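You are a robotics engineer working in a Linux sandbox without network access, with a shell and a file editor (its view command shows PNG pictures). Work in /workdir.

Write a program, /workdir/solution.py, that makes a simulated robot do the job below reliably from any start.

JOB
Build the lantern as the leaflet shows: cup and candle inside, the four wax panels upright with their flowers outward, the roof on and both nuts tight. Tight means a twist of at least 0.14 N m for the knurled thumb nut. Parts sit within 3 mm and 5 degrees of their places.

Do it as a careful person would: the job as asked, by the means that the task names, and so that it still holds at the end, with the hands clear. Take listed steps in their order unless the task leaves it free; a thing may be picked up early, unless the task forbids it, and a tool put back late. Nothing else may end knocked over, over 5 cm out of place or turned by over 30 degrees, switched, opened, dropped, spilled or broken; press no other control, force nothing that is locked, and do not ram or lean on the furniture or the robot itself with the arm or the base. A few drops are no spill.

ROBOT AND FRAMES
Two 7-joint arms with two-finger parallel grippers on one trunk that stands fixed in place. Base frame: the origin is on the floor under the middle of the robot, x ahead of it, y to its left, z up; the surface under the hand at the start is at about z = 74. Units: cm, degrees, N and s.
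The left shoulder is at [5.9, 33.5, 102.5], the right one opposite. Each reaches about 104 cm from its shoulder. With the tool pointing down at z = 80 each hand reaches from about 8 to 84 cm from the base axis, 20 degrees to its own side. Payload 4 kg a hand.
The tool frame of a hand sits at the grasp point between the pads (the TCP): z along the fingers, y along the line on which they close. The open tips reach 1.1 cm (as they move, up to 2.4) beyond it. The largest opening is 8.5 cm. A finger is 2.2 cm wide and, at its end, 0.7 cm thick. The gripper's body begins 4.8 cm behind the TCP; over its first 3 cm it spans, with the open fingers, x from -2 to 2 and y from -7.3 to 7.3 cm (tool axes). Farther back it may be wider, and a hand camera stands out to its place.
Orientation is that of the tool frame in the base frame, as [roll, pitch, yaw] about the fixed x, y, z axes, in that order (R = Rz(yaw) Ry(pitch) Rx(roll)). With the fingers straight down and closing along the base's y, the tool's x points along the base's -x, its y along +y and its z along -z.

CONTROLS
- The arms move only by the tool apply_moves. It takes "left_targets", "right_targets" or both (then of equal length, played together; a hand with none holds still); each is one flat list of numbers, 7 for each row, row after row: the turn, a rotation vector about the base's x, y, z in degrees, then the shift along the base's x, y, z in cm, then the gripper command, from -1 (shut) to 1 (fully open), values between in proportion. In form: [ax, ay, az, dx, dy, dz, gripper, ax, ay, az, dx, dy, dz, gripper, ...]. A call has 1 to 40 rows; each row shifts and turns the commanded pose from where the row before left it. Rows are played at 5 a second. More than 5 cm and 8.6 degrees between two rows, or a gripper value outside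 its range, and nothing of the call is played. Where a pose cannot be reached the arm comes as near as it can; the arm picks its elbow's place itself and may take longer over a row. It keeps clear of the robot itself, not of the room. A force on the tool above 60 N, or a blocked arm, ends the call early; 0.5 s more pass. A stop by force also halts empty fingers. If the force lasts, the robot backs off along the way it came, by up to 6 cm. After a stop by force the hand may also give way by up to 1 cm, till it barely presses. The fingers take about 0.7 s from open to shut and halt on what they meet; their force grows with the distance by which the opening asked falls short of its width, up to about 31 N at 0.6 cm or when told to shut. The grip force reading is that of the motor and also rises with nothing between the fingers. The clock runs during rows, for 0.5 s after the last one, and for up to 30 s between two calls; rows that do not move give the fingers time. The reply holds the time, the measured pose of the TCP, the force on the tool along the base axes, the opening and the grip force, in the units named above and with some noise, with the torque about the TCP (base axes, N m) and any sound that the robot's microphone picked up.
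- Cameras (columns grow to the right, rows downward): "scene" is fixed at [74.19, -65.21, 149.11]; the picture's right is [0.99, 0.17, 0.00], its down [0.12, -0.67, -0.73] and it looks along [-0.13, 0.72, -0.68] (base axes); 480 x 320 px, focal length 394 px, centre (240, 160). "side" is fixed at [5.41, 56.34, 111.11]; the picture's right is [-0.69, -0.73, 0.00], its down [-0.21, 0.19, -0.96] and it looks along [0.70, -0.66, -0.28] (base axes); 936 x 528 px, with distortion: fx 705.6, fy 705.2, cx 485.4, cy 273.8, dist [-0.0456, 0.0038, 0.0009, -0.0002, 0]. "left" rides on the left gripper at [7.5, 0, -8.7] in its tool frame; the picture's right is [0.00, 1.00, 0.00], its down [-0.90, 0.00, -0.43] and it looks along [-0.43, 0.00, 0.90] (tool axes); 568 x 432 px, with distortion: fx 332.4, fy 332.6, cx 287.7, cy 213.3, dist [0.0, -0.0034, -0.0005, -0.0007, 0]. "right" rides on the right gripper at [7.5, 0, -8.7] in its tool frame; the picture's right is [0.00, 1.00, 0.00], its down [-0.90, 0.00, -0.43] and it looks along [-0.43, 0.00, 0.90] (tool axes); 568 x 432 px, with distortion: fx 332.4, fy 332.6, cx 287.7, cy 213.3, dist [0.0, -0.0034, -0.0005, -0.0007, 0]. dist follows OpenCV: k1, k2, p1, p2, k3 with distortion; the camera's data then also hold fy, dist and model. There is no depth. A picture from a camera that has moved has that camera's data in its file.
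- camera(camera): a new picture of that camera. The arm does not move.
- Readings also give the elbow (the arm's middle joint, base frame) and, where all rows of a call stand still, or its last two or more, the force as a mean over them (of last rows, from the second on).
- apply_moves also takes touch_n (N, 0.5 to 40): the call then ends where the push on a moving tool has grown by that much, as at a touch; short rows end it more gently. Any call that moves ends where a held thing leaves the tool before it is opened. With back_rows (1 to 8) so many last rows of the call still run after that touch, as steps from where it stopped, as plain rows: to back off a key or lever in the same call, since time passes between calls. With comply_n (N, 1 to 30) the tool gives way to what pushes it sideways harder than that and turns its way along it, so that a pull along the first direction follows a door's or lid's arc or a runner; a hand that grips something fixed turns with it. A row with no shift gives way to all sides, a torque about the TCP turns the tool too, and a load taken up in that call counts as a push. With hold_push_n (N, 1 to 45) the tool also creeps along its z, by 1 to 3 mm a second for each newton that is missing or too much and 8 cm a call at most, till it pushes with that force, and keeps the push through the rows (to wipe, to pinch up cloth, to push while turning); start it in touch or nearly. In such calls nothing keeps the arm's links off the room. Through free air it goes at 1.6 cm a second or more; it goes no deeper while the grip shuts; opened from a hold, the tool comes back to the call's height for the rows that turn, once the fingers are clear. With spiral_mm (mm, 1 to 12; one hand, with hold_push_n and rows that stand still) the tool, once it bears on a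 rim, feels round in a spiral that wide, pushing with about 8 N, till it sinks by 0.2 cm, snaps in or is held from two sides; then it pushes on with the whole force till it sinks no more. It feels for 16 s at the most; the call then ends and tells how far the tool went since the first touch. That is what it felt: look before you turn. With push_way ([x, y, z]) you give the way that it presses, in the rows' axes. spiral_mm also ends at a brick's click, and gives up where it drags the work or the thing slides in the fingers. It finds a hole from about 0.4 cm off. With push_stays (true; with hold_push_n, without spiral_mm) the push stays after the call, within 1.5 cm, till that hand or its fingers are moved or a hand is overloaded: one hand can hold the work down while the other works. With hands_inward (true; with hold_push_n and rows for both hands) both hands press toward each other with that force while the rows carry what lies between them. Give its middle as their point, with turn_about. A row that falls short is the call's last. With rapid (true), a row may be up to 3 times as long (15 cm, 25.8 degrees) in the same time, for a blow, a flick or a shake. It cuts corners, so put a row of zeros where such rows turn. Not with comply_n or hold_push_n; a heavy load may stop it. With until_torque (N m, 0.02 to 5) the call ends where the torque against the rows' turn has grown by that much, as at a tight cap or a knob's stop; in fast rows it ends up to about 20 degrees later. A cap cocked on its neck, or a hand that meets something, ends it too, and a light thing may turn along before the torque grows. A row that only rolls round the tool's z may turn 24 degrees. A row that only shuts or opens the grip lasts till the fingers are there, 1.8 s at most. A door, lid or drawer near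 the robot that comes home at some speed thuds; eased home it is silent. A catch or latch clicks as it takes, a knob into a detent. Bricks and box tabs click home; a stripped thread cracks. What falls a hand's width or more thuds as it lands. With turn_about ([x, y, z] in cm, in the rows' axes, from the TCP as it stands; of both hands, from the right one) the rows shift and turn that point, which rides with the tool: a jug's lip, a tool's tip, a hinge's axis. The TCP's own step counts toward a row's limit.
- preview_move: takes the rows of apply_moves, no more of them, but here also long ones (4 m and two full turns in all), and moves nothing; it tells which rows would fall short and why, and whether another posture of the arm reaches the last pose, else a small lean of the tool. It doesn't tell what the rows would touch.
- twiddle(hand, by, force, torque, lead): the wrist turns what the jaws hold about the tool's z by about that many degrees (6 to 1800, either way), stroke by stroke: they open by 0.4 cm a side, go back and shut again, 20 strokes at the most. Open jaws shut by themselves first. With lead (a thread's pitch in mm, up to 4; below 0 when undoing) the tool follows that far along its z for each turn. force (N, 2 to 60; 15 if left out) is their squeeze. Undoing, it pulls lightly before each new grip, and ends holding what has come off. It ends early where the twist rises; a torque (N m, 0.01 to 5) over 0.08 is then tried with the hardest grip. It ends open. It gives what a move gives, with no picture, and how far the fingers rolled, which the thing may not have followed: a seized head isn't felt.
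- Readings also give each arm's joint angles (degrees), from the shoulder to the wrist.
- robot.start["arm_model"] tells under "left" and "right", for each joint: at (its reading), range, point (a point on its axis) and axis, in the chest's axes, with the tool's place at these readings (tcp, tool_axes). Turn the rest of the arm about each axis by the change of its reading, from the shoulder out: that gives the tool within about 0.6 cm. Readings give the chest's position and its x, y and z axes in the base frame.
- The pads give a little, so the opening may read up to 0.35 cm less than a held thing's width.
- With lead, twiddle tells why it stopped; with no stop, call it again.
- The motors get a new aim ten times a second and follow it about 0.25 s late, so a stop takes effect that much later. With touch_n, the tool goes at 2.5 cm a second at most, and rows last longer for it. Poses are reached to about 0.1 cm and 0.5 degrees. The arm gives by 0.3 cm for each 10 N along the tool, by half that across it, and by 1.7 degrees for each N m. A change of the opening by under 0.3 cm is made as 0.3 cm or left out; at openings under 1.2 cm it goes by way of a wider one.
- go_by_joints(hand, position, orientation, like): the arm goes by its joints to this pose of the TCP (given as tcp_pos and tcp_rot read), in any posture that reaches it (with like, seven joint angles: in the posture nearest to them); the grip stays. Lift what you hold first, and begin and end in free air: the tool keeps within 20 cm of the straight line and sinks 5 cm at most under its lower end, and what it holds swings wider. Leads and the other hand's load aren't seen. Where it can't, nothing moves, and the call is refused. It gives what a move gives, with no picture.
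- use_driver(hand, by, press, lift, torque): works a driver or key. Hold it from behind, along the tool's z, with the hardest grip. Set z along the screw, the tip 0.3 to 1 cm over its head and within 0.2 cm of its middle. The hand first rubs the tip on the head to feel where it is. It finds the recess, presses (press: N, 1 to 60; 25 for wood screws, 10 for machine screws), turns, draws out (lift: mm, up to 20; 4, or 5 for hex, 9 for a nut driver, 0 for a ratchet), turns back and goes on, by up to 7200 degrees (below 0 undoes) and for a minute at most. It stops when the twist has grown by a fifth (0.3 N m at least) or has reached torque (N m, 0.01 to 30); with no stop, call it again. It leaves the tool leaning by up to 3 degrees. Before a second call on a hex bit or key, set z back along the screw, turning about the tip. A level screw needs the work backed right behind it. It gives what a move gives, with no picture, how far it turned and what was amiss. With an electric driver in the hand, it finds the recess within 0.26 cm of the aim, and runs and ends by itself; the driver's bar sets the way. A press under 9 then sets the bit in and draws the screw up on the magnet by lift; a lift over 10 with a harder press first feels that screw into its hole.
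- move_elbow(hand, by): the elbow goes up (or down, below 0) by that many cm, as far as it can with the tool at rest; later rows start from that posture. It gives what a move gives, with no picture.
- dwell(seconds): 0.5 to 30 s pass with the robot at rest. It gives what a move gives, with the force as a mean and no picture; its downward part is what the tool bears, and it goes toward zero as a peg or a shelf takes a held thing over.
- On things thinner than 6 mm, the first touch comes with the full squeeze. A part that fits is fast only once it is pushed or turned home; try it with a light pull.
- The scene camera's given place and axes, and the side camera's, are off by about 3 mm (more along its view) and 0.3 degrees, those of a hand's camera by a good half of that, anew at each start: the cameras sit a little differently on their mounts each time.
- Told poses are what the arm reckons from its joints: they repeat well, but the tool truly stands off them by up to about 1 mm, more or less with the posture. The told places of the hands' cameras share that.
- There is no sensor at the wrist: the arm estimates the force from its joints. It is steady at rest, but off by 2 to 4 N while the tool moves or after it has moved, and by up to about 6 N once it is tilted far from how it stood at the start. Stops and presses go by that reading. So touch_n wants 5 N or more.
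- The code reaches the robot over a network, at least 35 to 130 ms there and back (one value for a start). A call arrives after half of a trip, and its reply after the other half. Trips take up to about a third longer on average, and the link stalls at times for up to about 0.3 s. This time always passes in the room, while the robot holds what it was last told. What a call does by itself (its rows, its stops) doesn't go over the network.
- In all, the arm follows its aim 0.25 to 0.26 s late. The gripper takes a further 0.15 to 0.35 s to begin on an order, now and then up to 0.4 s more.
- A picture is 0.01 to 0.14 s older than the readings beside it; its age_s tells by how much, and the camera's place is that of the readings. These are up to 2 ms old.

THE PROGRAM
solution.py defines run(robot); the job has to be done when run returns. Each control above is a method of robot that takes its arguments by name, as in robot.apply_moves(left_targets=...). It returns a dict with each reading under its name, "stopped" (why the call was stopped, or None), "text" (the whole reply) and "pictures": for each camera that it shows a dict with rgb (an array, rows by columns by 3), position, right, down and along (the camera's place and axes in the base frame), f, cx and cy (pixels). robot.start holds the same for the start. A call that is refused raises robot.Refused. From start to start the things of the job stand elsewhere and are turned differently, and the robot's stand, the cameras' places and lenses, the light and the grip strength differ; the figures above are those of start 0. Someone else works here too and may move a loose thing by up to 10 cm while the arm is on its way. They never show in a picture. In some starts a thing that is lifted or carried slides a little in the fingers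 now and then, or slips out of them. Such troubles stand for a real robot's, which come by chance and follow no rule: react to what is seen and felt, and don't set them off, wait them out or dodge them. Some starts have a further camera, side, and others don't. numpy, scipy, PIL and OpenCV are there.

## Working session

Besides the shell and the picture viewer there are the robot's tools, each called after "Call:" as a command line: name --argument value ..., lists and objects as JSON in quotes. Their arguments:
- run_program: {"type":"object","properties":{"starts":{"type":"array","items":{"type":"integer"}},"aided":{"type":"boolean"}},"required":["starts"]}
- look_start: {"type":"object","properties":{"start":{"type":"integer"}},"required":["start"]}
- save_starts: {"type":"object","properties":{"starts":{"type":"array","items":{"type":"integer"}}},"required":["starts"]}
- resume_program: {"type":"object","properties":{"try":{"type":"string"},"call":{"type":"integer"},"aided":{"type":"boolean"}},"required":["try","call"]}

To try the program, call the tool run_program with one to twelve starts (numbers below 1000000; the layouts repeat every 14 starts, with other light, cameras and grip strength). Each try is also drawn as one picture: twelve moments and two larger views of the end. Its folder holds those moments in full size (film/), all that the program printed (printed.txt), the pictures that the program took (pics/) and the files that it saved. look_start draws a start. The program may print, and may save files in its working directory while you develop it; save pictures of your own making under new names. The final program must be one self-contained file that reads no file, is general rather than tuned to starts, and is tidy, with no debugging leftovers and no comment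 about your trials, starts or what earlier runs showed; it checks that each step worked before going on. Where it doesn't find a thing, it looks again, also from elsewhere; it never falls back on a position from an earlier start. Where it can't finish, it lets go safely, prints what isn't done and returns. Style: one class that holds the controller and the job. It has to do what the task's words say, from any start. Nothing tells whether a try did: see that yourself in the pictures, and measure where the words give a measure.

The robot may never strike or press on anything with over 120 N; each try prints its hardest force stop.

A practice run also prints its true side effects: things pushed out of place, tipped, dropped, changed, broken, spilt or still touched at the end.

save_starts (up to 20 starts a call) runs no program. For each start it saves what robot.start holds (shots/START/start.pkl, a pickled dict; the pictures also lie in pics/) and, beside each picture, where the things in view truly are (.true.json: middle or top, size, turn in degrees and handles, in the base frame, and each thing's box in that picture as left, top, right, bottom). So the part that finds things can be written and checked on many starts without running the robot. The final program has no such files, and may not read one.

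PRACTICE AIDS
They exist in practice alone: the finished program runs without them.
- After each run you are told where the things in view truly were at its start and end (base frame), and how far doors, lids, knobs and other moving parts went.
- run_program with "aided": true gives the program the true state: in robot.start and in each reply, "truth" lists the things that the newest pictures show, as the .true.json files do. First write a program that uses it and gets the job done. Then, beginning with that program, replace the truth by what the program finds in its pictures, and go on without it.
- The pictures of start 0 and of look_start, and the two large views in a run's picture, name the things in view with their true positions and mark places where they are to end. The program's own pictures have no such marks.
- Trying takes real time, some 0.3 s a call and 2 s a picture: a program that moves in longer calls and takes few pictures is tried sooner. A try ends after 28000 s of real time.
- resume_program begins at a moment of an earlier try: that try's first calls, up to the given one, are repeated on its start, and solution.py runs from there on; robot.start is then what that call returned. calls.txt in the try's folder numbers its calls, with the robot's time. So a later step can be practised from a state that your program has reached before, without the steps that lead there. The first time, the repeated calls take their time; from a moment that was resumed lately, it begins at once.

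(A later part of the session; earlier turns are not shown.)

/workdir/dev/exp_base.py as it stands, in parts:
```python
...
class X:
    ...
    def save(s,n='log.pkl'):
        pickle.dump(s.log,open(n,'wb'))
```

```bash
cd /workdir && cat dev/dv.py dev/exp_base.py dev/t_pads.py dev/sheet.py tools_list.py && python tools_list.py
```

```text
import sys,pickle,json; sys.path.insert(0,'/workdir/src')
import a_vision as V
from a_vision import *
from PIL import Image
np.set_printoptions(suppress=True,linewidth=170,precision=3)
def overlay(v,items,z=2,gain=1.0):
    im=cv2.resize(np.clip(v.rgb*gain,0,255).astype(np.uint8),None,fx=z,fy=z,interpolation=cv2.INTER_CUBIC)
    for shape,around in items:
        l=outline(v,shape,around); e,f=find_edges(v,l,2)
        for p,q,ok in zip(l.pixels,e,f):
            cv2.circle(im,tuple(np.round(((p+.5)*z-.5)*16).astype(int)),14,(0,255,0) if ok and norm(p-q)<.8 else (255,0,0),-1,cv2.LINE_AA,4)
    return im
def sheet(ims,nc,fn='/tmp/a.png',w=1600):
    while len(ims)%nc: ims.append(np.zeros_like(ims[0]))
    im=Image.fromarray(np.vstack([np.hstack(ims[i:i+nc]) for i in range(0,len(ims),nc)]))
    if im.width>w: im=im.resize((w,im.height*w//im.width),Image.LANCZOS)
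    im.save(fn)
import numpy as np, pickle, time, cv2
from scipy.spatial.transform import Rotation as Rot
CAM_POS=np.array([7.5,0,-8.7])
CAM_R=np.array([[0,1,0],[-0.9026,0,-0.4305],[-0.4305,0,0.9026]]).T
def unit(v):
    v=np.array(v,float); return v/np.linalg.norm(v)
def down(yaw):
    return Rot.from_euler('xyz',[180,0,180+yaw],degrees=True).as_matrix()
class X:
    def __init__(s,robot):
        s.r=robot; s.last=robot.start; s.grip={'left':1.0,'right':1.0}; s.log=[]
    def pose(s,h):
        return np.array(s.last[h+'_tcp_pos']),Rot.from_euler('xyz',s.last[h+'_tcp_rot'],degrees=True).as_matrix()
    def rows(s,h,p,R,step=4.5,astep=8,g=None):
        p0,R0=s.pose(h)
        if R is None: R=R0
        rv=Rot.from_matrix(R@R0.T).as_rotvec(degrees=True); d=np.array(p)-p0
        n=max(1,int(np.ceil(max(np.linalg.norm(d)/step,np.linalg.norm(rv)/astep))))
        if g is not None: s.grip[h]=g
        return [list(rv/n)+list(d/n)+[s.grip[h]] for _ in range(n)]
    def play(s,h,rows,**kw):
        for i in range(0,len(rows),40):
            s.last=s.r.apply_moves(**{h+'_targets':[float(x) for r in rows[i:i+40] for x in r]},**kw)
            if s.last['stopped']: print('STOP',s.last['stopped']); break
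        return s.last
    def move(s,h,p,R=None,step=4.5,astep=8,g=None,**kw):
        r=s.play(h,s.rows(h,p,R,step,astep,g),**kw)
        print(h,'->',np.round(p,2),'at',r[h+'_tcp_pos'],r[h+'_tcp_rot'],'F',r[h+'_wrist_force'],'J',r[h+'_joint angles'],'t',r['clock'])
        return r
    def joints(s,h,p,R,like=None):
        kw={} if like is None else {'like':like}
        s.last=s.r.go_by_joints(hand=h,position=[float(x) for x in p],orientation=[float(x) for x in Rot.from_matrix(R).as_euler('xyz',degrees=True)],**kw)
        r=s.last
        print(h,'J->',np.round(p,2),'at',r[h+'_tcp_pos'],r[h+'_tcp_rot'],'J',r[h+'_joint angles'],'t',r['clock'])
    def snap(s,c,name=''):
        r=s.r.camera(camera=c); s.log.append((name,{**s.last,**r})); return r
    def cam_pose(s,eye,target,right_hint):
        a=unit(np.array(target)-np.array(eye)); r=unit(np.array(right_hint)-a*np.dot(right_hint,a)); d=np.cross(a,r)
        R=np.array([r,d,a]).T@CAM_R.T
        return np.array(eye)-R@CAM_POS,R
    def save(s,n='log.pkl'):
        pickle.dump(s.log,open(n,'wb'))
from dv import *
import time
M=[];t=time.time()
for s in list(range(14))+list(range(100,120)):
    st=pickle.load(open(f'/workdir/shots/{s}/start.pkl','rb'))
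    for h in ['left','right']:
        v=make_view(st['pictures'][h],np.eye(4),st[h+'_gripper_width']); m,sup=fit_mount([v]); d=CAMERA@m@inv(CAMERA)
        M.append(np.r_[d[:3,3],turn_of(d),sup])
        if abs(st[h+'_tcp_pos'][1])>36 or abs(wrap(st[h+'_tcp_rot'][2]-180))>3: print(s,h,st[h+'_tcp_pos'],st[h+'_tcp_rot'],st[h+'_joint angles'])
M=np.array(M); print(M.mean(0),M.std(0),M[:,6].min(),time.time()-t)
L=pickle.load(open('/workdir/runs/003_start5/log.pkl','rb'))
for i in [0,3,16,23,32]:
    v=make_view(L[i][1]['pictures']['right'],np.eye(4),8.53); m,sup=fit_mount([v]); print(m[:3,3],turn_of(m),sup)
D=pose([0.13,-0.142,-0.096],[0.164,-0.035,0.012]); print('ref',put(inv(CAMERA)@inv(CAMERA@D@inv(CAMERA))@CAMERA,[[0,0,10]])-[0,0,10], put(inv(m),[[0,0,10]])-[0,0,10], put(inv(D),[[0,0,10]])-[0,0,10])
ims=[]
v=make_view(L[32][1]['pictures']['right'],m,8.53); ims.append(overlay(v,[(moved(pads_shape(8.53),v.tool),[moved(links_shape(8.53),v.tool)])],3)[700:,:852]); 
mk=lambda v:(np.clip(v.rgb*1.5,0,255)*(1-.5*maps_of(v)['seen'][...,None]*np.array([1,1,0]))).astype(np.uint8)
a=mk(v)
v=make_view(L[33][1]['pictures']['right'],m,2.08); ims.append(overlay(v,[(moved(pads_shape(2.08),v.tool),[moved(links_shape(2.08),v.tool)])],3)[700:,426:1278])
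b=mk(v); ims+=[cv2.resize(q[134:],(852,596)) for q in (a,b)]
sheet(ims,2,w=1300)
import pickle,sys
from PIL import Image,ImageDraw
L=pickle.load(open(sys.argv[1],'rb')); idx=[int(a) for a in sys.argv[2].split(',')]; nc=int(sys.argv[3]) if len(sys.argv)>3 else 3
W=Image.new('RGB',(568*nc,432*((len(idx)+nc-1)//nc)))
for k,i in enumerate(idx):
    im=Image.fromarray(list(L[i][1]['pictures'].values())[0]['rgb']); im.thumbnail((568,432)); ImageDraw.Draw(im).text((3,3),f'{i} {L[i][0]}',fill=(255,255,0))
    W.paste(im,(568*(k%nc),432*(k//nc)))
W.save('/tmp/a.png')
import json,pickle,sys
for s in range(14):
    st=pickle.load(open(f'shots/{s}/start.pkl','rb'))
    T={}
    for c in ['scene','left','right','side']:
        try: t=json.load(open(f'shots/{s}/pics/000_{c}.true.json'))
        except: continue
        for th in t['things']: T[(th['name'],tuple(th['centre']))]=th
    print('---',s,list(st['pictures']),st['left_tcp_pos'],st['right_tcp_pos'],st['chest position'],st['pictures']['scene']['position'], st['pictures']['scene']['f'], st['pictures']['scene']['rgb'].shape,st['pictures']['left']['f'])
    for th in T.values(): print('   ',th['name'],th['centre'],th['size'],th['yaw'],th['foot_top_z'])
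--- 0 ['scene', 'right', 'left', 'side'] [49.95, 21.45, 102.13] [50.95, -18.94, 101.39] [-0.02, -0.0, 102.5] [ 74.19 -65.21 149.11] 393.9 (320, 480, 3) 332.4
    lantern frame [67.8, 8.7, 79.0] [11.4, 11.4, 10.0] -160.0 [74.0, 84.0]
    candle cup [64.6, -17.5, 75.1] [4.4, 4.4, 2.2] 61.0 [74.0, 76.2]
    votive candle [71.1, -21.2, 76.7] [3.6, 3.6, 5.4] -114.0 [74.0, 79.4]
    flower wax panel [51.1, 16.0, 78.2] [7.9, 0.5, 7.2] -40.0 [74.6, 81.8]
    flower wax panel [54.1, 19.6, 78.2] [7.9, 0.5, 7.2] -40.0 [74.6, 81.8]
    flower wax panel [57.2, 23.3, 78.2] [7.9, 0.5, 7.2] -40.0 [74.6, 81.8]
    flower wax panel [60.3, 27.0, 78.2] [7.9, 0.5, 7.2] -40.0 [74.6, 81.8]
    lantern roof [83.4, -9.5, 76.3] [11.6, 11.6, 4.6] -53.0 [74.0, 78.6]
    knurled thumb nut [59.7, -4.6, 74.8] [2.1, 2.1, 1.7] 74.0 [74.0, 75.7]
    knurled thumb nut [79.6, 0.6, 74.8] [2.1, 2.1, 1.7] -45.0 [74.0, 75.7]
    slotted panel block [55.7, 21.5, 75.0] [9.6, 18.4, 2.0] -40.0 [74.0, 76.0]
    lantern leaflet [80.9, 29.8, 87.3] [42.0, 19.3, 26.5] -40.0 [74.0, 100.5]
--- 1 ['scene', 'right', 'left', 'side'] [41.35, 20.07, 108.16] [48.24, -25.16, 107.74] [-0.02, 0.01, 102.48] [102.26 -58.58 141.05] 322.5 (320, 480, 3) 332.4
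    lantern frame [70.0, 4.1, 79.0] [11.4, 11.4, 10.0] 109.0 [74.0, 84.0]
    candle cup [67.8, -17.2, 75.1] [4.4, 4.4, 2.2] -165.0 [74.0, 76.2]
    votive candle [73.5, -12.5, 76.7] [3.6, 3.6, 5.4] -127.0 [74.0, 79.4]
    flower wax panel [45.8, 6.6, 78.2] [7.9, 0.5, 7.2] -37.0 [74.6, 81.8]
    flower wax panel [48.7, 10.5, 78.2] [7.9, 0.5, 7.2] -37.0 [74.6, 81.8]
    flower wax panel [51.6, 14.3, 78.2] [7.9, 0.5, 7.2] -37.0 [74.6, 81.8]
    flower wax panel [54.5, 18.1, 78.2] [7.9, 0.5, 7.2] -37.0 [74.6, 81.8]
    lantern roof [88.5, -16.5, 76.3] [11.6, 11.6, 4.6] 117.0 [74.0, 78.6]
    knurled thumb nut [76.2, -20.4, 74.8] [2.1, 2.1, 1.7] -16.0 [74.0, 75.7]
    knurled thumb nut [51.5, -10.4, 74.8] [2.1, 2.1, 1.7] -89.0 [74.0, 75.7]
    slotted panel block [50.2, 12.4, 75.0] [9.6, 18.4, 2.0] -37.0 [74.0, 76.0]
--- 2 ['scene', 'right', 'left', 'side'] [45.52, 29.79, 106.78] [51.51, -17.21, 102.83] [-0.02, 0.0, 102.49] [ 89.02 -54.99 156.55] 423.6 (320, 480, 3) 332.4
    lantern frame [56.0, 0.9, 79.0] [11.4, 11.4, 10.0] 135.0 [74.0, 84.0]
    candle cup [62.3, 18.0, 75.1] [4.4, 4.4, 2.2] 93.0 [74.0, 76.2]
    votive candle [54.0, -15.1, 76.7] [3.6, 3.6, 5.4] 150.0 [74.0, 79.4]
    flower wax panel [39.8, 2.4, 78.2] [7.9, 0.5, 7.2] -39.0 [74.6, 81.8]
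    flower wax panel [42.8, 6.2, 78.2] [7.9, 0.5, 7.2] -39.0 [74.6, 81.8]
    flower wax panel [45.8, 9.9, 78.2] [7.9, 0.5, 7.2] -39.0 [74.6, 81.8]
    flower wax panel [48.8, 13.7, 78.2] [7.9, 0.5, 7.2] -39.0 [74.6, 81.8]
    lantern roof [70.8, -4.2, 76.3] [11.6, 11.6, 4.6] -139.0 [74.0, 78.6]
    knurled thumb nut [59.5, 26.9, 74.8] [2.1, 2.1, 1.7] 136.0 [74.0, 75.7]
    knurled thumb nut [65.1, 5.2, 74.8] [2.1, 2.1, 1.7] 59.0 [74.0, 75.7]
    slotted panel block [44.3, 8.0, 75.0] [9.6, 18.4, 2.0] -39.0 [74.0, 76.0]
--- 3 ['scene', 'right', 'left', 'side'] [53.7, 32.4, 100.31] [45.4, -7.69, 105.03] [-0.0, 0.02, 102.48] [ 81.81 -66.28 139.59] 335.9 (320, 480, 3) 332.4
    lantern frame [60.0, 0.0, 79.0] [11.4, 11.4, 10.0] -58.0 [74.0, 84.0]
    candle cup [71.6, -29.1, 75.1] [4.4, 4.4, 2.2] -77.0 [74.0, 76.2]
    votive candle [71.2, 5.1, 76.7] [3.6, 3.6, 5.4] 126.0 [74.0, 79.4]
    flower wax panel [49.4, 10.0, 78.2] [7.9, 0.5, 7.2] -28.0 [74.6, 81.8]
    flower wax panel [51.7, 14.3, 78.2] [7.9, 0.5, 7.2] -28.0 [74.6, 81.8]
    flower wax panel [53.9, 18.5, 78.2] [7.9, 0.5, 7.2] -28.0 [74.6, 81.8]
    flower wax panel [56.2, 22.8, 78.2] [7.9, 0.5, 7.2] -28.0 [74.6, 81.8]
    lantern roof [79.3, -13.1, 76.3] [11.6, 11.6, 4.6] 161.0 [74.0, 78.6]
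    knurled thumb nut [34.5, 4.5, 74.8] [2.1, 2.1, 1.7] 148.0 [74.0, 75.7]
    knurled thumb nut [46.3, -6.6, 74.8] [2.1, 2.1, 1.7] -38.0 [74.0, 75.7]
    slotted panel block [52.8, 16.4, 75.0] [9.6, 18.4, 2.0] -28.0 [74.0, 76.0]
    lantern leaflet [84.0, 20.3, 87.3] [42.0, 19.3, 26.5] -50.0 [74.0, 100.5]
--- 4 ['scene', 'right', 'left', 'side'] [47.83, 25.81, 104.18] [52.94, -12.1, 100.8] [-0.0, -0.02, 102.47] [ 67.86 -64.51 136.14] 372.1 (320, 480, 3) 332.4
    lantern frame [66.9, 6.8, 79.0] [11.4, 11.4, 10.0] 128.0 [74.0, 84.0]
    candle cup [66.1, -8.4, 75.1] [4.4, 4.4, 2.2] 90.0 [74.0, 76.2]
    votive candle [74.9, -3.0, 76.7] [3.6, 3.6, 5.4] 21.0 [74.0, 79.4]
    flower wax panel [46.4, 14.0, 78.2] [7.9, 0.5, 7.2] -48.0 [74.6, 81.8]
    flower wax panel [50.0, 17.3, 78.2] [7.9, 0.5, 7.2] -48.0 [74.6, 81.8]
    flower wax panel [53.5, 20.5, 78.2] [7.9, 0.5, 7.2] -48.0 [74.6, 81.8]
    flower wax panel [57.1, 23.7, 78.2] [7.9, 0.5, 7.2] -48.0 [74.6, 81.8]
    lantern roof [91.1, -4.8, 76.3] [11.6, 11.6, 4.6] 160.0 [74.0, 78.6]
    knurled thumb nut [72.1, -22.2, 74.8] [2.1, 2.1, 1.7] 72.0 [74.0, 75.7]
    knurled thumb nut [54.2, 5.1, 74.8] [2.1, 2.1, 1.7] 155.0 [74.0, 75.7]
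    slotted panel block [51.8, 18.9, 75.0] [9.6, 18.4, 2.0] -48.0 [74.0, 76.0]
--- 5 ['scene', 'right', 'left', 'side'] [50.97, 18.88, 104.27] [41.7, -19.48, 110.01] [0.0, -0.01, 102.49] [  91.53 -111.13  208.65] 439.6 (320, 480, 3) 332.4
    lantern frame [58.8, -5.4, 79.0] [11.4, 11.4, 10.0] 166.0 [74.0, 84.0]
    candle cup [74.8, -13.4, 75.1] [4.4, 4.4, 2.2] -21.0 [74.0, 76.2]
    votive candle [81.3, -10.0, 76.7] [3.6, 3.6, 5.4] 125.0 [74.0, 79.4]
    flower wax panel [42.1, 5.1, 78.2] [7.9, 0.5, 7.2] -62.0 [74.6, 81.8]
    flower wax panel [46.4, 7.4, 78.2] [7.9, 0.5, 7.2] -62.0 [74.6, 81.8]
    flower wax panel [50.6, 9.6, 78.2] [7.9, 0.5, 7.2] -62.0 [74.6, 81.8]
    flower wax panel [54.9, 11.8, 78.2] [7.9, 0.5, 7.2] -62.0 [74.6, 81.8]
    lantern roof [70.9, -33.4, 76.3] [11.6, 11.6, 4.6] -38.0 [74.0, 78.6]
    knurled thumb nut [57.7, -21.9, 74.8] [2.1, 2.1, 1.7] 84.0 [74.0, 75.7]
    knurled thumb nut [36.5, -2.3, 74.8] [2.1, 2.1, 1.7] 171.0 [74.0, 75.7]
    slotted panel block [48.5, 8.5, 75.0] [9.6, 18.4, 2.0] -62.0 [74.0, 76.0]
    lantern leaflet [86.3, 10.6, 87.3] [42.0, 19.3, 26.5] -41.0 [74.0, 100.5]
--- 6 ['scene', 'right', 'left', 'side'] [48.24, 24.99, 105.99] [43.41, -15.19, 108.71] [0.01, 0.02, 102.48] [ -3.68  15.4  144.04] 439.6 (320, 480, 3) 332.4
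    lantern frame [59.8, 3.0, 79.0] [11.4, 11.4, 10.0] -142.0 [74.0, 84.0]
    candle cup [70.6, -33.9, 75.1] [4.4, 4.4, 2.2] 144.0 [74.0, 76.2]
    votive candle [55.1, -9.6, 76.7] [3.6, 3.6, 5.4] 21.0 [74.0, 79.4]
    flower wax panel [46.4, 7.8, 78.2] [7.9, 0.5, 7.2] -37.0 [74.6, 81.8]
    flower wax panel [49.3, 11.7, 78.2] [7.9, 0.5, 7.2] -37.0 [74.6, 81.8]
    flower wax panel [52.2, 15.5, 78.2] [7.9, 0.5, 7.2] -37.0 [74.6, 81.8]
    flower wax panel [55.0, 19.4, 78.2] [7.9, 0.5, 7.2] -37.0 [74.6, 81.8]
    lantern roof [74.1, -11.3, 76.3] [11.6, 11.6, 4.6] -90.0 [74.0, 78.6]
    knurled thumb nut [52.6, -15.1, 74.8] [2.1, 2.1, 1.7] -120.0 [74.0, 75.7]
    knurled thumb nut [66.5, -23.7, 74.8] [2.1, 2.1, 1.7] -75.0 [74.0, 75.7]
    slotted panel block [50.7, 13.6, 75.0] [9.6, 18.4, 2.0] -37.0 [74.0, 76.0]
    lantern leaflet [78.9, 19.3, 87.3] [42.0, 19.3, 26.5] -45.0 [74.0, 100.5]
--- 7 ['scene', 'right', 'left', 'side'] [45.33, 30.03, 109.54] [45.18, -8.54, 105.73] [0.0, -0.01, 102.48] [ 88.54 -38.1  157.18] 333.5 (320, 480, 3) 332.4
    lantern frame [73.3, 15.5, 79.0] [11.4, 11.4, 10.0] 173.0 [74.0, 84.0]
    candle cup [61.2, -9.4, 75.1] [4.4, 4.4, 2.2] 131.0 [74.0, 76.2]
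    votive candle [56.1, 6.5, 76.7] [3.6, 3.6, 5.4] 137.0 [74.0, 79.4]
    flower wax panel [47.2, 15.6, 78.2] [7.9, 0.5, 7.2] -55.0 [74.6, 81.8]
    flower wax panel [51.1, 18.4, 78.2] [7.9, 0.5, 7.2] -55.0 [74.6, 81.8]
    flower wax panel [55.1, 21.2, 78.2] [7.9, 0.5, 7.2] -55.0 [74.6, 81.8]
    flower wax panel [59.0, 23.9, 78.2] [7.9, 0.5, 7.2] -55.0 [74.6, 81.8]
    lantern roof [86.8, -3.5, 76.3] [11.6, 11.6, 4.6] -44.0 [74.0, 78.6]
    knurled thumb nut [92.3, 4.7, 74.8] [2.1, 2.1, 1.7] -58.0 [74.0, 75.7]
    knurled thumb nut [69.5, -4.5, 74.8] [2.1, 2.1, 1.7] 137.0 [74.0, 75.7]
    slotted panel block [53.1, 19.8, 75.0] [9.6, 18.4, 2.0] -55.0 [74.0, 76.0]
--- 8 ['scene', 'right', 'left', 'side'] [50.95, 27.63, 104.46] [44.86, -10.04, 103.16] [0.02, 0.0, 102.47] [ 54.93 -68.07 143.68] 398.0 (320, 480, 3) 332.4
    lantern frame [66.2, 1.8, 79.0] [11.4, 11.4, 10.0] 83.0 [74.0, 84.0]
    candle cup [41.9, 6.2, 75.1] [4.4, 4.4, 2.2] 57.0 [74.0, 76.2]
    votive candle [72.1, -22.9, 76.7] [3.6, 3.6, 5.4] -30.0 [74.0, 79.4]
    flower wax panel [45.3, 15.9, 78.2] [7.9, 0.5, 7.2] -43.0 [74.6, 81.8]
    flower wax panel [48.5, 19.4, 78.2] [7.9, 0.5, 7.2] -43.0 [74.6, 81.8]
    flower wax panel [51.8, 22.9, 78.2] [7.9, 0.5, 7.2] -43.0 [74.6, 81.8]
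    flower wax panel [55.1, 26.4, 78.2] [7.9, 0.5, 7.2] -43.0 [74.6, 81.8]
    lantern roof [84.1, -4.1, 76.3] [11.6, 11.6, 4.6] -153.0 [74.0, 78.6]
    knurled thumb nut [71.8, 13.6, 74.8] [2.1, 2.1, 1.7] -114.0 [74.0, 75.7]
    knurled thumb nut [60.6, 12.0, 74.8] [2.1, 2.1, 1.7] 73.0 [74.0, 75.7]
    slotted panel block [50.2, 21.2, 75.0] [9.6, 18.4, 2.0] -43.0 [74.0, 76.0]
    lantern leaflet [88.8, 24.3, 87.3] [42.0, 19.3, 26.5] -48.0 [74.0, 100.5]
--- 9 ['scene', 'right', 'left', 'side'] [52.28, 14.74, 100.94] [42.96, -16.37, 108.19] [0.01, -0.01, 102.46] [ 81.32 -74.67 131.56] 437.8 (320, 480, 3) 332.4
    lantern frame [61.0, -22.5, 79.0] [11.4, 11.4, 10.0] -133.0 [74.0, 84.0]
    candle cup [59.9, -6.6, 75.1] [4.4, 4.4, 2.2] 62.0 [74.0, 76.2]
    votive candle [63.1, 6.4, 76.7] [3.6, 3.6, 5.4] 1.0 [74.0, 79.4]
    flower wax panel [39.1, 11.1, 78.2] [7.9, 0.5, 7.2] -73.0 [74.6, 81.8]
    flower wax panel [43.7, 12.5, 78.2] [7.9, 0.5, 7.2] -73.0 [74.6, 81.8]
    flower wax panel [48.3, 13.8, 78.2] [7.9, 0.5, 7.2] -73.0 [74.6, 81.8]
    flower wax panel [52.9, 15.2, 78.2] [7.9, 0.5, 7.2] -73.0 [74.6, 81.8]
    lantern roof [74.9, -14.1, 76.3] [11.6, 11.6, 4.6] -110.0 [74.0, 78.6]
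    knurled thumb nut [64.9, -0.5, 74.8] [2.1, 2.1, 1.7] 128.0 [74.0, 75.7]
    knurled thumb nut [54.4, -3.7, 74.8] [2.1, 2.1, 1.7] 168.0 [74.0, 75.7]
    slotted panel block [46.0, 13.2, 75.0] [9.6, 18.4, 2.0] -73.0 [74.0, 76.0]
    lantern leaflet [80.1, 18.0, 87.3] [42.0, 19.3, 26.5] -39.0 [74.0, 100.5]
--- 10 ['scene', 'right', 'left', 'side'] [53.71, 32.26, 99.57] [50.83, -19.22, 104.33] [0.01, 0.01, 102.48] [ 76.76 -69.53 188.39] 439.6 (320, 480, 3) 332.4
    lantern frame [69.5, 10.2, 79.0] [11.4, 11.4, 10.0] -56.0 [74.0, 84.0]
    candle cup [63.2, -0.3, 75.1] [4.4, 4.4, 2.2] 58.0 [74.0, 76.2]
    votive candle [72.3, -19.8, 76.7] [3.6, 3.6, 5.4] -61.0 [74.0, 79.4]
    flower wax panel [51.7, 19.2, 78.2] [7.9, 0.5, 7.2] -58.0 [74.6, 81.8]
    flower wax panel [55.8, 21.8, 78.2] [7.9, 0.5, 7.2] -58.0 [74.6, 81.8]
    flower wax panel [59.8, 24.3, 78.2] [7.9, 0.5, 7.2] -58.0 [74.6, 81.8]
    flower wax panel [63.9, 26.9, 78.2] [7.9, 0.5, 7.2] -58.0 [74.6, 81.8]
    lantern roof [87.9, -5.8, 76.3] [11.6, 11.6, 4.6] -56.0 [74.0, 78.6]
    knurled thumb nut [49.1, 1.6, 74.8] [2.1, 2.1, 1.7] -13.0 [74.0, 75.7]
    knurled thumb nut [81.3, 4.2, 74.8] [2.1, 2.1, 1.7] -36.0 [74.0, 75.7]
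    slotted panel block [57.8, 23.0, 75.0] [9.6, 18.4, 2.0] -58.0 [74.0, 76.0]
    lantern leaflet [86.7, 27.8, 87.3] [42.0, 19.3, 26.5] -52.0 [74.0, 100.5]
--- 11 ['scene', 'right', 'left', 'side'] [49.57, 22.17, 103.73] [48.62, -24.38, 101.19] [0.01, -0.02, 102.47] [ -9.14  14.06 192.02] 439.6 (320, 480, 3) 332.4
    lantern frame [67.7, 5.3, 79.0] [11.4, 11.4, 10.0] -129.0 [74.0, 84.0]
    candle cup [80.1, -8.3, 75.1] [4.4, 4.4, 2.2] 64.0 [74.0, 76.2]
    votive candle [57.6, -13.8, 76.7] [3.6, 3.6, 5.4] 85.0 [74.0, 79.4]
    flower wax panel [40.2, -1.7, 78.2] [7.9, 0.5, 7.2] -36.0 [74.6, 81.8]
    flower wax panel [43.0, 2.2, 78.2] [7.9, 0.5, 7.2] -36.0 [74.6, 81.8]
    flower wax panel [45.9, 6.0, 78.2] [7.9, 0.5, 7.2] -36.0 [74.6, 81.8]
    flower wax panel [48.7, 9.9, 78.2] [7.9, 0.5, 7.2] -36.0 [74.6, 81.8]
    lantern roof [72.3, -28.7, 76.3] [11.6, 11.6, 4.6] -138.0 [74.0, 78.6]
    knurled thumb nut [56.6, -6.3, 74.8] [2.1, 2.1, 1.7] 98.0 [74.0, 75.7]
    knurled thumb nut [69.2, -8.1, 74.8] [2.1, 2.1, 1.7] -153.0 [74.0, 75.7]
    slotted panel block [44.5, 4.1, 75.0] [9.6, 18.4, 2.0] -36.0 [74.0, 76.0]
    lantern leaflet [77.1, 25.7, 87.3] [42.0, 19.3, 26.5] -51.0 [74.0, 100.5]
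--- 12 ['scene', 'right', 'left', 'side'] [47.5, 26.39, 103.2] [42.67, -17.33, 108.09] [0.0, 0.02, 102.51] [ -1.4   18.29 150.62] 439.6 (320, 480, 3) 332.4
    lantern frame [70.5, 1.1, 79.0] [11.4, 11.4, 10.0] 30.0 [74.0, 84.0]
    candle cup [86.8, -17.9, 75.1] [4.4, 4.4, 2.2] -159.0 [74.0, 76.2]
    votive candle [55.2, -7.3, 76.7] [3.6, 3.6, 5.4] -57.0 [74.0, 79.4]
    flower wax panel [50.6, 13.1, 78.2] [7.9, 0.5, 7.2] -36.0 [74.6, 81.8]
    flower wax panel [53.4, 17.0, 78.2] [7.9, 0.5, 7.2] -36.0 [74.6, 81.8]
    flower wax panel [56.3, 20.8, 78.2] [7.9, 0.5, 7.2] -36.0 [74.6, 81.8]
    flower wax panel [59.1, 24.7, 78.2] [7.9, 0.5, 7.2] -36.0 [74.6, 81.8]
    lantern roof [90.3, -4.4, 76.3] [11.6, 11.6, 4.6] -28.0 [74.0, 78.6]
    knurled thumb nut [56.6, -13.4, 74.8] [2.1, 2.1, 1.7] 119.0 [74.0, 75.7]
    knurled thumb nut [71.9, -15.5, 74.8] [2.1, 2.1, 1.7] 112.0 [74.0, 75.7]
    slotted panel block [54.8, 18.9, 75.0] [9.6, 18.4, 2.0] -36.0 [74.0, 76.0]
    lantern leaflet [81.4, 30.2, 87.3] [42.0, 19.3, 26.5] -51.0 [74.0, 100.5]
--- 13 ['scene', 'right', 'left', 'side'] [41.6, 19.62, 107.2] [42.81, -16.74, 108.35] [0.01, 0.01, 102.48] [ 73.05 -77.32 134.27] 393.3 (320, 480, 3) 332.4
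    lantern frame [56.1, -13.9, 79.0] [11.4, 11.4, 10.0] 39.0 [74.0, 84.0]
    candle cup [72.4, -7.3, 75.1] [4.4, 4.4, 2.2] 3.0 [74.0, 76.2]
    votive candle [61.3, -1.6, 76.7] [3.6, 3.6, 5.4] 10.0 [74.0, 79.4]
    flower wax panel [40.0, 3.4, 78.2] [7.9, 0.5, 7.2] -56.0 [74.6, 81.8]
    flower wax panel [44.0, 6.0, 78.2] [7.9, 0.5, 7.2] -56.0 [74.6, 81.8]
    flower wax panel [48.0, 8.7, 78.2] [7.9, 0.5, 7.2] -56.0 [74.6, 81.8]
    flower wax panel [52.0, 11.4, 78.2] [7.9, 0.5, 7.2] -56.0 [74.6, 81.8]
    lantern roof [74.1, -21.6, 76.3] [11.6, 11.6, 4.6] 131.0 [74.0, 78.6]
    knurled thumb nut [70.9, 12.7, 74.8] [2.1, 2.1, 1.7] -162.0 [74.0, 75.7]
    knurled thumb nut [48.6, 25.9, 74.8] [2.1, 2.1, 1.7] 2.0 [74.0, 75.7]
    slotted panel block [46.0, 7.4, 75.0] [9.6, 18.4, 2.0] -56.0 [74.0, 76.0]
```

View /workdir/start0/pics/000_scene.png

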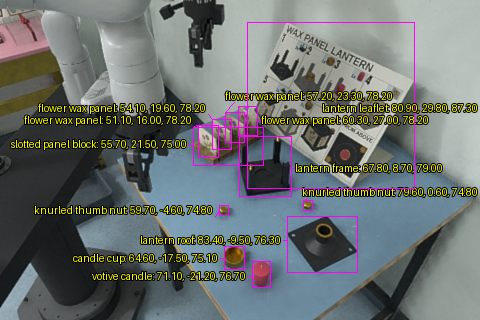

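```bash
cd /workdir && python - <<'E'
import pickle
for r in ['002_start0','003_start5','004_start5']:
    L=pickle.load(open(f'runs/{r}/log.pkl','rb'))
    print(r,[(i,n) for i,(n,_) in enumerate(L)])
st=pickle.load(open('shots/0/start.pkl','rb'))
print({k:(v if k not in('pictures','text') else '...') for k,v in st.items()})
E
cat solution.py | sed -n 45,120p; cat runs/004_start5/printed.txt | tail -50
```

```text
002_start0 [(0, 'leaf'), (1, 'leafA'), (2, 'leafB'), (3, 'leafC'), (4, 'leafD'), (5, 'f1'), (6, 'f2'), (7, 'f3'), (8, 'f4'), (9, 'roof'), (10, 'nut'), (11, 'cup')]
003_start5 [(0, 'frame'), (1, 'frame_low'), (2, 'frame'), (3, 'frame_low'), (4, 'frame'), (5, 'frame_low'), (6, 'frame'), (7, 'frame_low'), (8, 'frame'), (9, 'frame_low'), (10, 'frame'), (11, 'frame_low'), (12, 'frame'), (13, 'frame_low'), (14, 'post'), (15, 'post_low'), (16, 'post_low'), (17, 'post'), (18, 'post_low'), (19, 'post_low'), (20, 'frame_side'), (21, 'frame_side'), (22, 'roof'), (23, 'roof_low'), (24, 'roof'), (25, 'roof_low'), (26, 'roof'), (27, 'roof_low'), (28, 'roof'), (29, 'roof_low'), (30, 'roof_side'), (31, 'cup'), (32, 'nut'), (33, 'nut_held'), (34, 'block'), (35, 'block'), (36, 'block'), (37, 'block'), (38, 'block')]
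004_start5 [(0, 'open'), (1, 'part'), (2, 'gripped'), (3, 'held'), (4, 'over'), (5, 'over2'), (6, 'in'), (7, 'after'), (8, 'shut'), (9, 'half'), (10, 'frame_up'), (11, 'frame_up'), (12, 'frame_up2'), (13, 'end')]
{'stopped': None, 'text': '...', 'clock': 0.0, 'left_tcp_pos': [49.95, 21.45, 102.13], 'left_tcp_rot': [-179.9, 0.1, -180.0], 'left_wrist_force': [0.0, 0.0, 0.0], 'left_ft_torque': [0.0, 0.0, 0.0], 'left_gripper_width': 8.53, 'left_gripper_force': 0.1, 'left_joint angles': [-15.3, 28.1, -47.2, 83.7, 20.8, 77.1, 146.9], 'left_elbow': [24.49, 38.8, 139.81], 'right_tcp_pos': [50.95, -18.94, 101.39], 'right_tcp_rot': [-179.9, 0.0, 179.9], 'right_wrist_force': [0.0, 0.0, 0.0], 'right_ft_torque': [0.0, 0.0, 0.0], 'right_gripper_width': 8.53, 'right_gripper_force': 0.1, 'right_joint angles': [-9.7, 30.1, -44.4, 81.2, 21.2, 77.2, 144.5], 'right_elbow': [26.29, -37.19, 139.1], 'chest position': [-0.02, -0.0, 102.5], 'chest axes': [[1.0, -0.0002, 0.0], [0.0002, 1.0, 0.0], [0.0, 0.0, 1.0]], 'pictures': '...', 'arm_model': {'left': {'at': [-15.28, 28.11, -47.22, 83.69, 20.77, 77.12, 146.86], 'range': [[-175.0, 175.0], [-126.0, 126.0], [-175.0, 175.0], [2.0, 145.0], [-175.0, 175.0], [-117.0, 117.0], [-175.0, 175.0]], 'point': [[6.0, 33.0, -12.84], [5.86, 33.52, 0.0], [15.25, 36.75, 18.56], [24.53, 38.83, 37.33], [41.27, 27.19, 32.94], [49.91, 21.53, 30.6], [49.92, 21.5, 13.85]], 'axis': [[0.0, 0.0, -1.0], [-0.2635, 0.9647, 0.0], [0.4546, 0.1241, 0.882], [0.4455, 0.8258, -0.3458], [0.8166, -0.5332, -0.2212], [0.5467, 0.8373, 0.0], [0.0015, -0.001, -1.0]], 'slides': [False, False, False, False, False, False, False], 'tcp': [49.95, 21.48, -0.35], 'tool_axes': [[-1.0, 0.0, -0.0015], [0.0, 1.0, -0.001], [0.0015, -0.001, -1.0]]}, 'right': {'at': [-9.72, 30.13, -44.41, 81.21, 21.16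, 77.22, 144.5], 'range': [[-175.0, 175.0], [-126.0, 126.0], [-175.0, 175.0], [2.0, 145.0], [-175.0, 175.0], [-117.0, 117.0], [-175.0, 175.0]], 'point': [[6.0, -33.0, -12.84], [5.91, -33.53, 0.0], [16.21, -35.94, 18.2], [26.32, -37.21, 36.61], [42.57, -24.91, 32.21], [50.97, -18.91, 29.85], [50.95, -18.91, 13.11]], 'axis': [[0.0, 0.0, 1.0], [0.1689, 0.9856, 0.0], [-0.4948, 0.0848, -0.8649], [-0.4759, 0.8063, 0.3512], [-0.7942, -0.5655, 0.2222], [-0.5802, 0.8145, -0.0007], [0.0005, 0.0012, 1.0]], 'slides': [False, False, False, False, False, False, False], 'tcp': [50.95, -18.93, -1.1], 'tool_axes': [[-1.0, 0.0007, 0.0005], [0.0007, 1.0, -0.0012], [-0.0005, -0.0012, -1.0]]}}}
    n=max(1,int(np.ceil(max(np.linalg.norm(d)/4.5,abs(a)/8))))
    x.play(h,[[0,0,a/n]+list(d/n)+[x.grip[h]]]*n)
    x.play(h,x.rows(h,p,down(yaw)))
    return yaw
def e(a): return np.array([np.cos(np.radians(a)),np.sin(np.radians(a)),0])
def err(x,h,p,R,tag):
    q,Q=x.pose(h); print(tag,np.round(q-p,2),np.round(Rot.from_matrix(Q@R.T).as_rotvec(degrees=True),2),x.last[h+'_wrist_force'],x.last['clock'])
def grip(x,h,g):
    x.grip[h]=g; r=x.play(h,[[0,0,0,0,0,0,g]]); print('grip',g,r[h+'_gripper_width'],r[h+'_gripper_force'])
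def run(robot):
    x=X(robot); h='left'
    F=np.array([58.8,-5.4,74]); fy=166
    x.move('right',[38,-36,106],down(-20))
    P=np.array([46.4,7.4,74.6]); yaw=118
    cur=turn_to(x,h,P+[0,0,20],yaw,0); x.snap(h,'open'); grip(x,h,-0.4); x.snap(h,'part')
    R=down(yaw); p=P+[0,0,12]
    for i in range(4): x.play(h,x.rows(h,p,R)); err(x,h,p,R,'corr')
    x.play(h,[[0]*6+[x.grip[h]]]*5); err(x,h,p,R,'still')
    for i in range(4):
        p=p-[0,0,.5]; x.play(h,[[0,0,0,0,0,-.5,x.grip[h]]]); err(x,h,p,R,'step')
    for i in range(3):
        p=p+[.03,0,0]; x.play(h,[[0,0,0,.03,0,0,x.grip[h]]]); err(x,h,p,R,'tiny')
    p=P+[0,0,7.6]
    for i in range(3): x.play(h,x.rows(h,p,R,step=1)); err(x,h,p,R,'corr')
    grip(x,h,-1); x.snap(h,'gripped'); err(x,h,p,R,'gripped')
    for i in range(2): x.play(h,[[0,0,0,0,0,.5,-1]]*4); err(x,h,p+[0,0,2*(i+1)],R,'lift')
    x.move(h,P+[0,0,20],R); x.snap(h,'held')
    yaw=166; q=F+e(166+90)*4.6+[0,0,17.6]
    cur=turn_to(x,h,q+[0,0,2.4],yaw,cur); R=down(yaw)
    for i in range(3): x.play(h,x.rows(h,q,R,step=1)); err(x,h,q,R,'corr')
    x.snap(h,'over')
    for i in range(3):
        q=q-[0,0,.4]; x.play(h,x.rows(h,q,R,step=1)); err(x,h,q,R,'corr')
    x.snap(h,'over2')
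    for i in range(8):
        q=q-[0,0,1]; r=x.play(h,x.rows(h,q,R,step=.25),touch_n=6); err(x,h,q,R,'ins')
        if r['stopped']: print(r['text']); break
    x.snap(h,'in')
    grip(x,h,-0.6); x.move(h,x.pose(h)[0]+[0,0,12],R); x.snap(h,'after')
    grip(x,h,-1); x.snap(h,'shut'); grip(x,h,0); x.snap(h,'half'); grip(x,h,-0.2)
    # frame by a post
    q=F+e(166)*4.4+e(166-90)*4.4+[0,0,12]
    x.move(h,q,R); x.move(h,q-[0,0,3.8],R,step=1); grip(x,h,-1)
    r=robot.dwell(seconds=1); print(r[h+'_wrist_force'],r[h+'_ft_torque'])
    x.play(h,[[0,0,0,0,0,.3,-1]]*5); r=robot.dwell(seconds=1); print(r[h+'_wrist_force'],r[h+'_ft_torque']); x.snap(h,'frame_up'); x.snap('side','frame_up')
    x.play(h,[[0,0,-4,-.5,-.5,0,-1]]*10); x.snap(h,'frame_up2')
    r=x.play(h,[[0,0,0,0,0,-.25,-1]]*8,touch_n=6); print(r['text'])
    grip(x,h,-0.2); x.move(h,x.pose(h)[0]+[0,0,10],None); x.snap(h,'end')
    x.save()
left_gripper_width: 0.53
left_gripper_force: 29.2
left_joint angles: [38.8, 61.5, -2.2, 44.5, 1.9, 74.1, -26.4]
left_elbow: [35.19, 10.28, 122.59]
right_tcp_pos: [37.9, -36.03, 106.03]
right_tcp_rot: [180.0, 0.1, 160.0]
right_wrist_force: [-0.7, 0.2, 1.1]
right_ft_torque: [0.13, -0.13, 0.05]
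right_gripper_width: 8.52
right_gripper_force: 0.0
right_joint angles: [-47.7, 4.4, -44.9, 100.7, 3.2, 76.1, 162.1]
right_elbow: [7.3, -35.5, 144.49]
left joints allow a turn about the tool's z of: [220.0, -160.0]
chest position: [0.0, -0.01, 102.49]
chest axes: [[1.0, 0.0, 0.0], [0.0, 1.0, 0.0], [0.0, 0.0, 1.0]]
stopped in row 4 (left hand): the force on the tool changed by as much as was asked; the commanded pose now lies on the row's line, as far along as the tool got
grip -0.6 1.68 0.0
left -> [57.71 -9.85 95.  ] at [57.74, -9.84, 94.97] [-180.0, 0.0, -13.9] F [-0.8, 0.5, -0.6] J [39.0, 58.3, -2.0, 29.4, 1.6, 92.3, -26.1] t 48.7
grip -1 0.0 25.7
grip 0 4.24 0.0
grip -0.2 3.44 0.1
left -> [ 5.56e+01 -7.00e-02  8.60e+01] at [55.6, -0.07, 86.0] [-180.0, 0.0, -14.4] F [-1.0, 0.0, 0.9] J [32.1, 48.2, -2.9, 67.5, 2.4, 64.3, -20.7] t 54.1
left -> [ 5.56e+01 -7.00e-02  8.22e+01] at [55.59, -0.11, 82.18] [180.0, 0.0, -14.0] F [-0.6, 0.2, 1.0] J [32.3, 50.8, -2.6, 69.8, 2.4, 59.5, -21.2] t 55.5
grip -1 1.6 32.4
[-0.8, -2.4, 1.1] [-0.03, 0.02, 0.4]
[0.4, 2.6, -7.8] [0.39, 0.43, -0.04]
STOP stopped in row 3 (left hand): the force on the tool changed by as much as was asked; the commanded pose now lies on the row's line, as far along as the tool got
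clock: 66.7
left_tcp_pos: [50.7, -5.06, 83.7]
left_tcp_rot: [179.8, 0.0, -54.1]
left_wrist_force: [-1.3, 1.1, -7.4]
left_ft_torque: [0.06, 0.08, -0.14]
left_gripper_width: 1.6
left_gripper_force: 32.3
left_joint angles: [33.9, 49.4, -12.4, 71.1, 10.6, 60.6, 6.8]
left_elbow: [32.69, 15.7, 129.99]
right_tcp_pos: [37.92, -36.02, 106.02]
right_tcp_rot: [180.0, 0.1, 160.0]
right_wrist_force: [-1.1, -0.5, 0.2]
right_ft_torque: [0.23, -0.23, 0.05]
right_gripper_width: 8.52
right_gripper_force: 0.1
right_joint angles: [-47.6, 4.4, -44.9, 100.7, 3.2, 76.1, 162.1]
right_elbow: [7.3, -35.49, 144.52]
left joints allow a turn about the tool's z of: [200.0, -220.0]
chest position: [0.01, -0.01, 102.49]
chest axes: [[1.0, 0.0, -0.0001], [0.0, 1.0, 0.0], [0.0001, 0.0, 1.0]]
stopped in row 3 (left hand): the force on the tool changed by as much as was asked; the commanded pose now lies on the row's line, as far along as the tool got
grip -0.2 3.36 0.0
left -> [50.55 -5.14 93.49] at [50.6, -5.07, 93.54] [179.9, 0.0, -53.7] F [-0.7, 0.7, 1.0] J [34.1, 43.5, -13.1, 63.4, 9.2, 74.0, 7.4] t 69.9
```

```bash
cd /workdir && python dev/sheet.py runs/003_start5/log.pkl 0,1,22,31,33,35 3 && python -c "
from PIL import Image
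im=Image.open('/tmp/a.png'); im=im.resize((1500,im.height*1500//im.width)); im.save('/tmp/a.png')" && cp /tmp/a.png /tmp/b.png && python dev/sheet.py runs/004_start5/log.pkl 0,3,4,6,7,13 3 && python -c "
from PIL import Image
im=Image.open('/tmp/a.png'); im=im.resize((1500,im.height*1500//im.width)); im.save('/tmp/a.png')"
```

```text
(no output)
```

View /tmp/b.png

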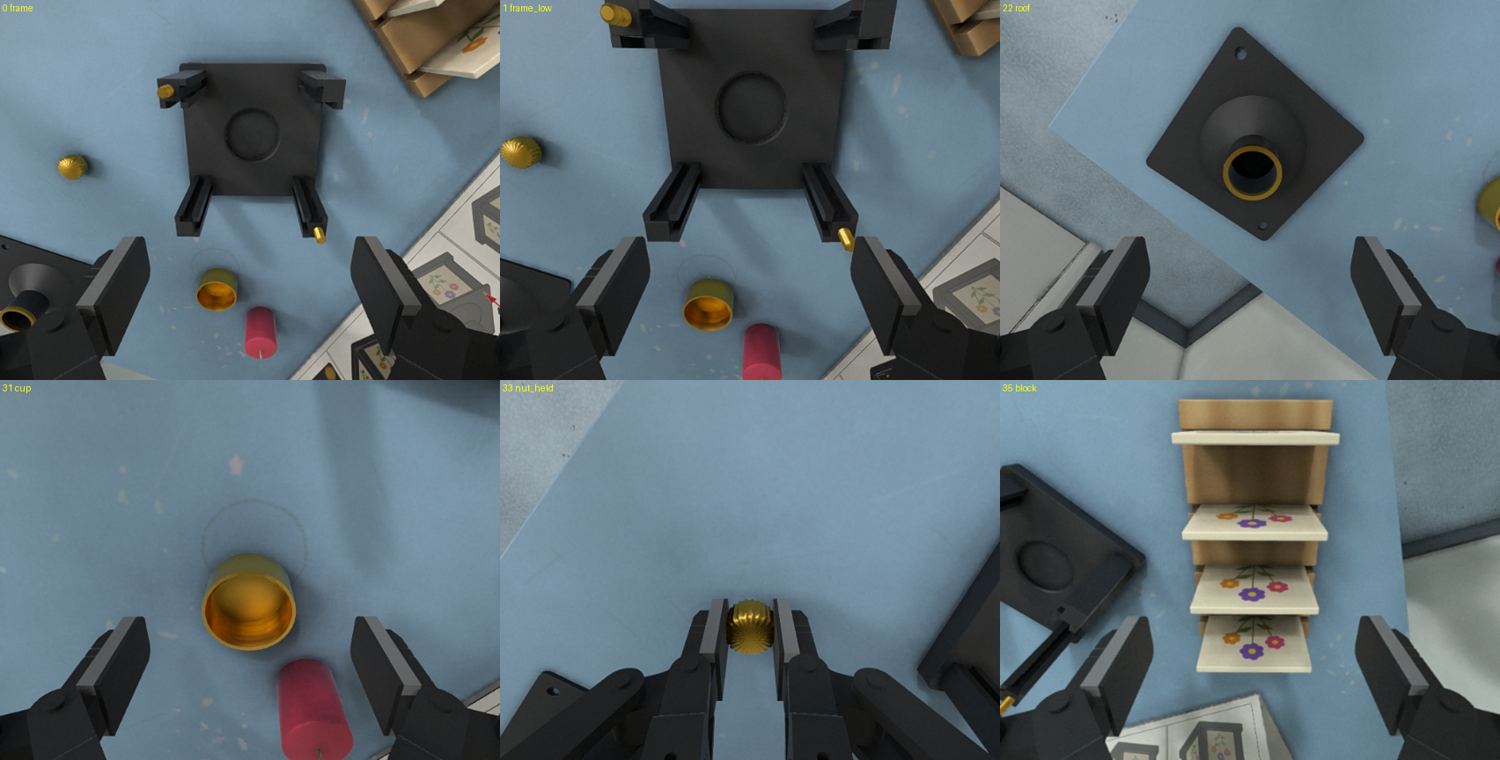

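View /tmp/a.png

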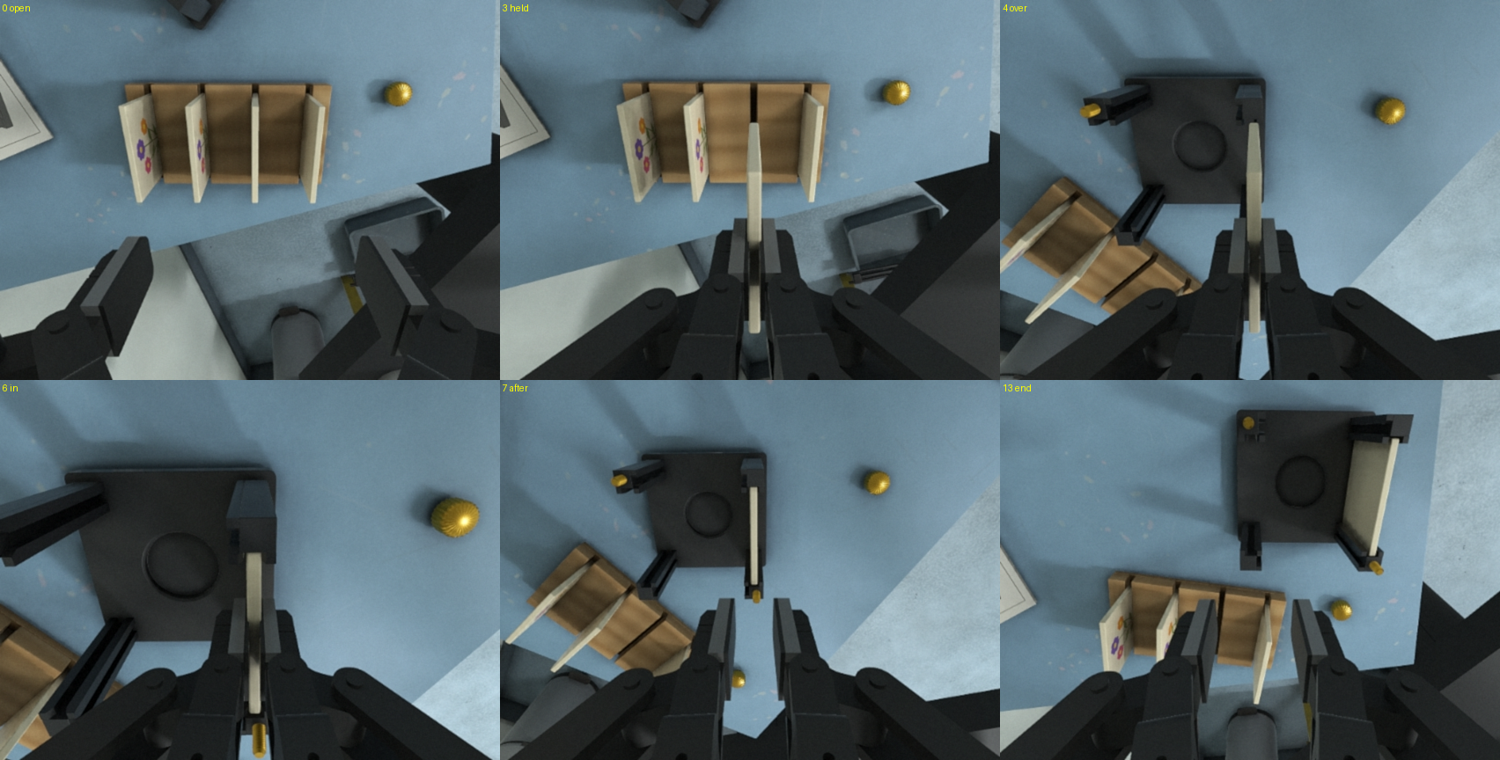

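```bash
cd /workdir && ls runs/004_start5 runs/004_start5/pics runs/004_start5/film && cat runs/004_start5/pics/$(ls runs/004_start5/pics | grep json | sed -n 5p) | head -50; head -20 runs/004_start5/calls.txt; df -h /workdir /tmp; du -sh runs/*; cat shots/5/pics/000_left.true.json | head -c 900
```

```text
runs/004_start5:
calls.txt
film
film.png
log.pkl
pics
printed.txt
solution.py

runs/004_start5/film:
00_0s.png
01_5s.png
02_10s.png
03_21s.png
04_26s.png
05_32s.png
06_37s.png
07_43s.png
08_49s.png
09_60s.png
10_65s.png
11_70s.png

runs/004_start5/pics:
000_left.json
000_left.png
000_right.json
000_right.png
000_scene.json
000_scene.png
000_side.json
000_side.png
005_left.json
005_left.png
007_left.json
007_left.png
027_left.json
027_left.png
032_left.json
032_left.png
039_left.json
039_left.png
043_left.json
043_left.png
054_left.json
054_left.png
058_left.json
058_left.png
060_left.json
060_left.png
062_left.json
062_left.png
072_left.json
072_left.png
073_side.json
073_side.png
076_left.json
076_left.png
080_left.json
080_left.png
{"position": [49.86, 0.94, 103.33], "right": [-0.883, -0.4693, -0.0039], "down": [-0.4263, 0.7985, 0.4249], "along": [-0.1963, 0.3769, -0.9053], "f": 332.4, "cx": 287.7, "cy": 213.3, "fy": 332.6, "dist": [0.0, -0.0034, -0.0005, -0.0007, 0], "model": "radial", "age_s": 0.048}1 1.5 s apply_moves
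2 5.1 s apply_moves
3 5.9 s apply_moves
4 6.0 s camera
5 7.6 s apply_moves
6 7.7 s camera
7 8.6 s apply_moves
8 9.4 s apply_moves
9 10.2 s apply_moves
10 11.0 s apply_moves
11 12.6 s apply_moves
12 13.4 s apply_moves
13 14.2 s apply_moves
14 14.9 s apply_moves
15 15.7 s apply_moves
16 16.5 s apply_moves
17 17.3 s apply_moves
18 18.1 s apply_moves
19 19.3 s apply_moves
20 20.1 s apply_moves
Filesystem      Size  Used Avail Use% Mounted on
/dev/vda        252G  1.7G   80G   2% /
/dev/vda        252G  1.7G   80G   2% /
18M	runs/002_start0
45M	runs/003_start5
21M	runs/004_start5
{"time_s": 0.0, "things": [{"name": "lantern frame", "centre": [58.8, -5.4, 79.0], "size": [11.4, 11.4, 10.0], "yaw": 166.0, "tilt": 0, "foot_top_z": [74.0, 84.0], "box": [-2, 137, 143, 277]}, {"name": "candle cup", "centre": [74.8, -13.4, 75.1], "size": [4.4, 4.4, 2.2], "yaw": -21.0, "tilt": 0, "foot_top_z": [74.0, 76.2], "box": [42, 282, 83, 315]}, {"name": "votive candle", "centre": [81.3, -10.0, 76.7], "size": [3.6, 3.6, 5.4], "yaw": 125.0, "tilt": 0, "foot_top_z": [74.0, 79.4], "box": [74, 318, 97, 349]}, {"name": "flower wax panel", "centre": [42.1, 5.1, 78.2], "size": [7.9, 0.5, 7.2], "yaw": -62.0, "tilt": 0, "foot_top_z": [74.6, 81.8], "box": [85, 11, 186, 66]}, {"name": "flower wax panel", "centre": [46.4, 7.4, 78.2], "size": [7.9, 0.5, 7.2], "yaw": -62.0, "tilt": 0, "foot_top_z": [74.6, 81.8], "box": [122, 66, 213, 116]}, {"name": "flower wax panel", "centre": [50.6, 9.6, 78.2]
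```

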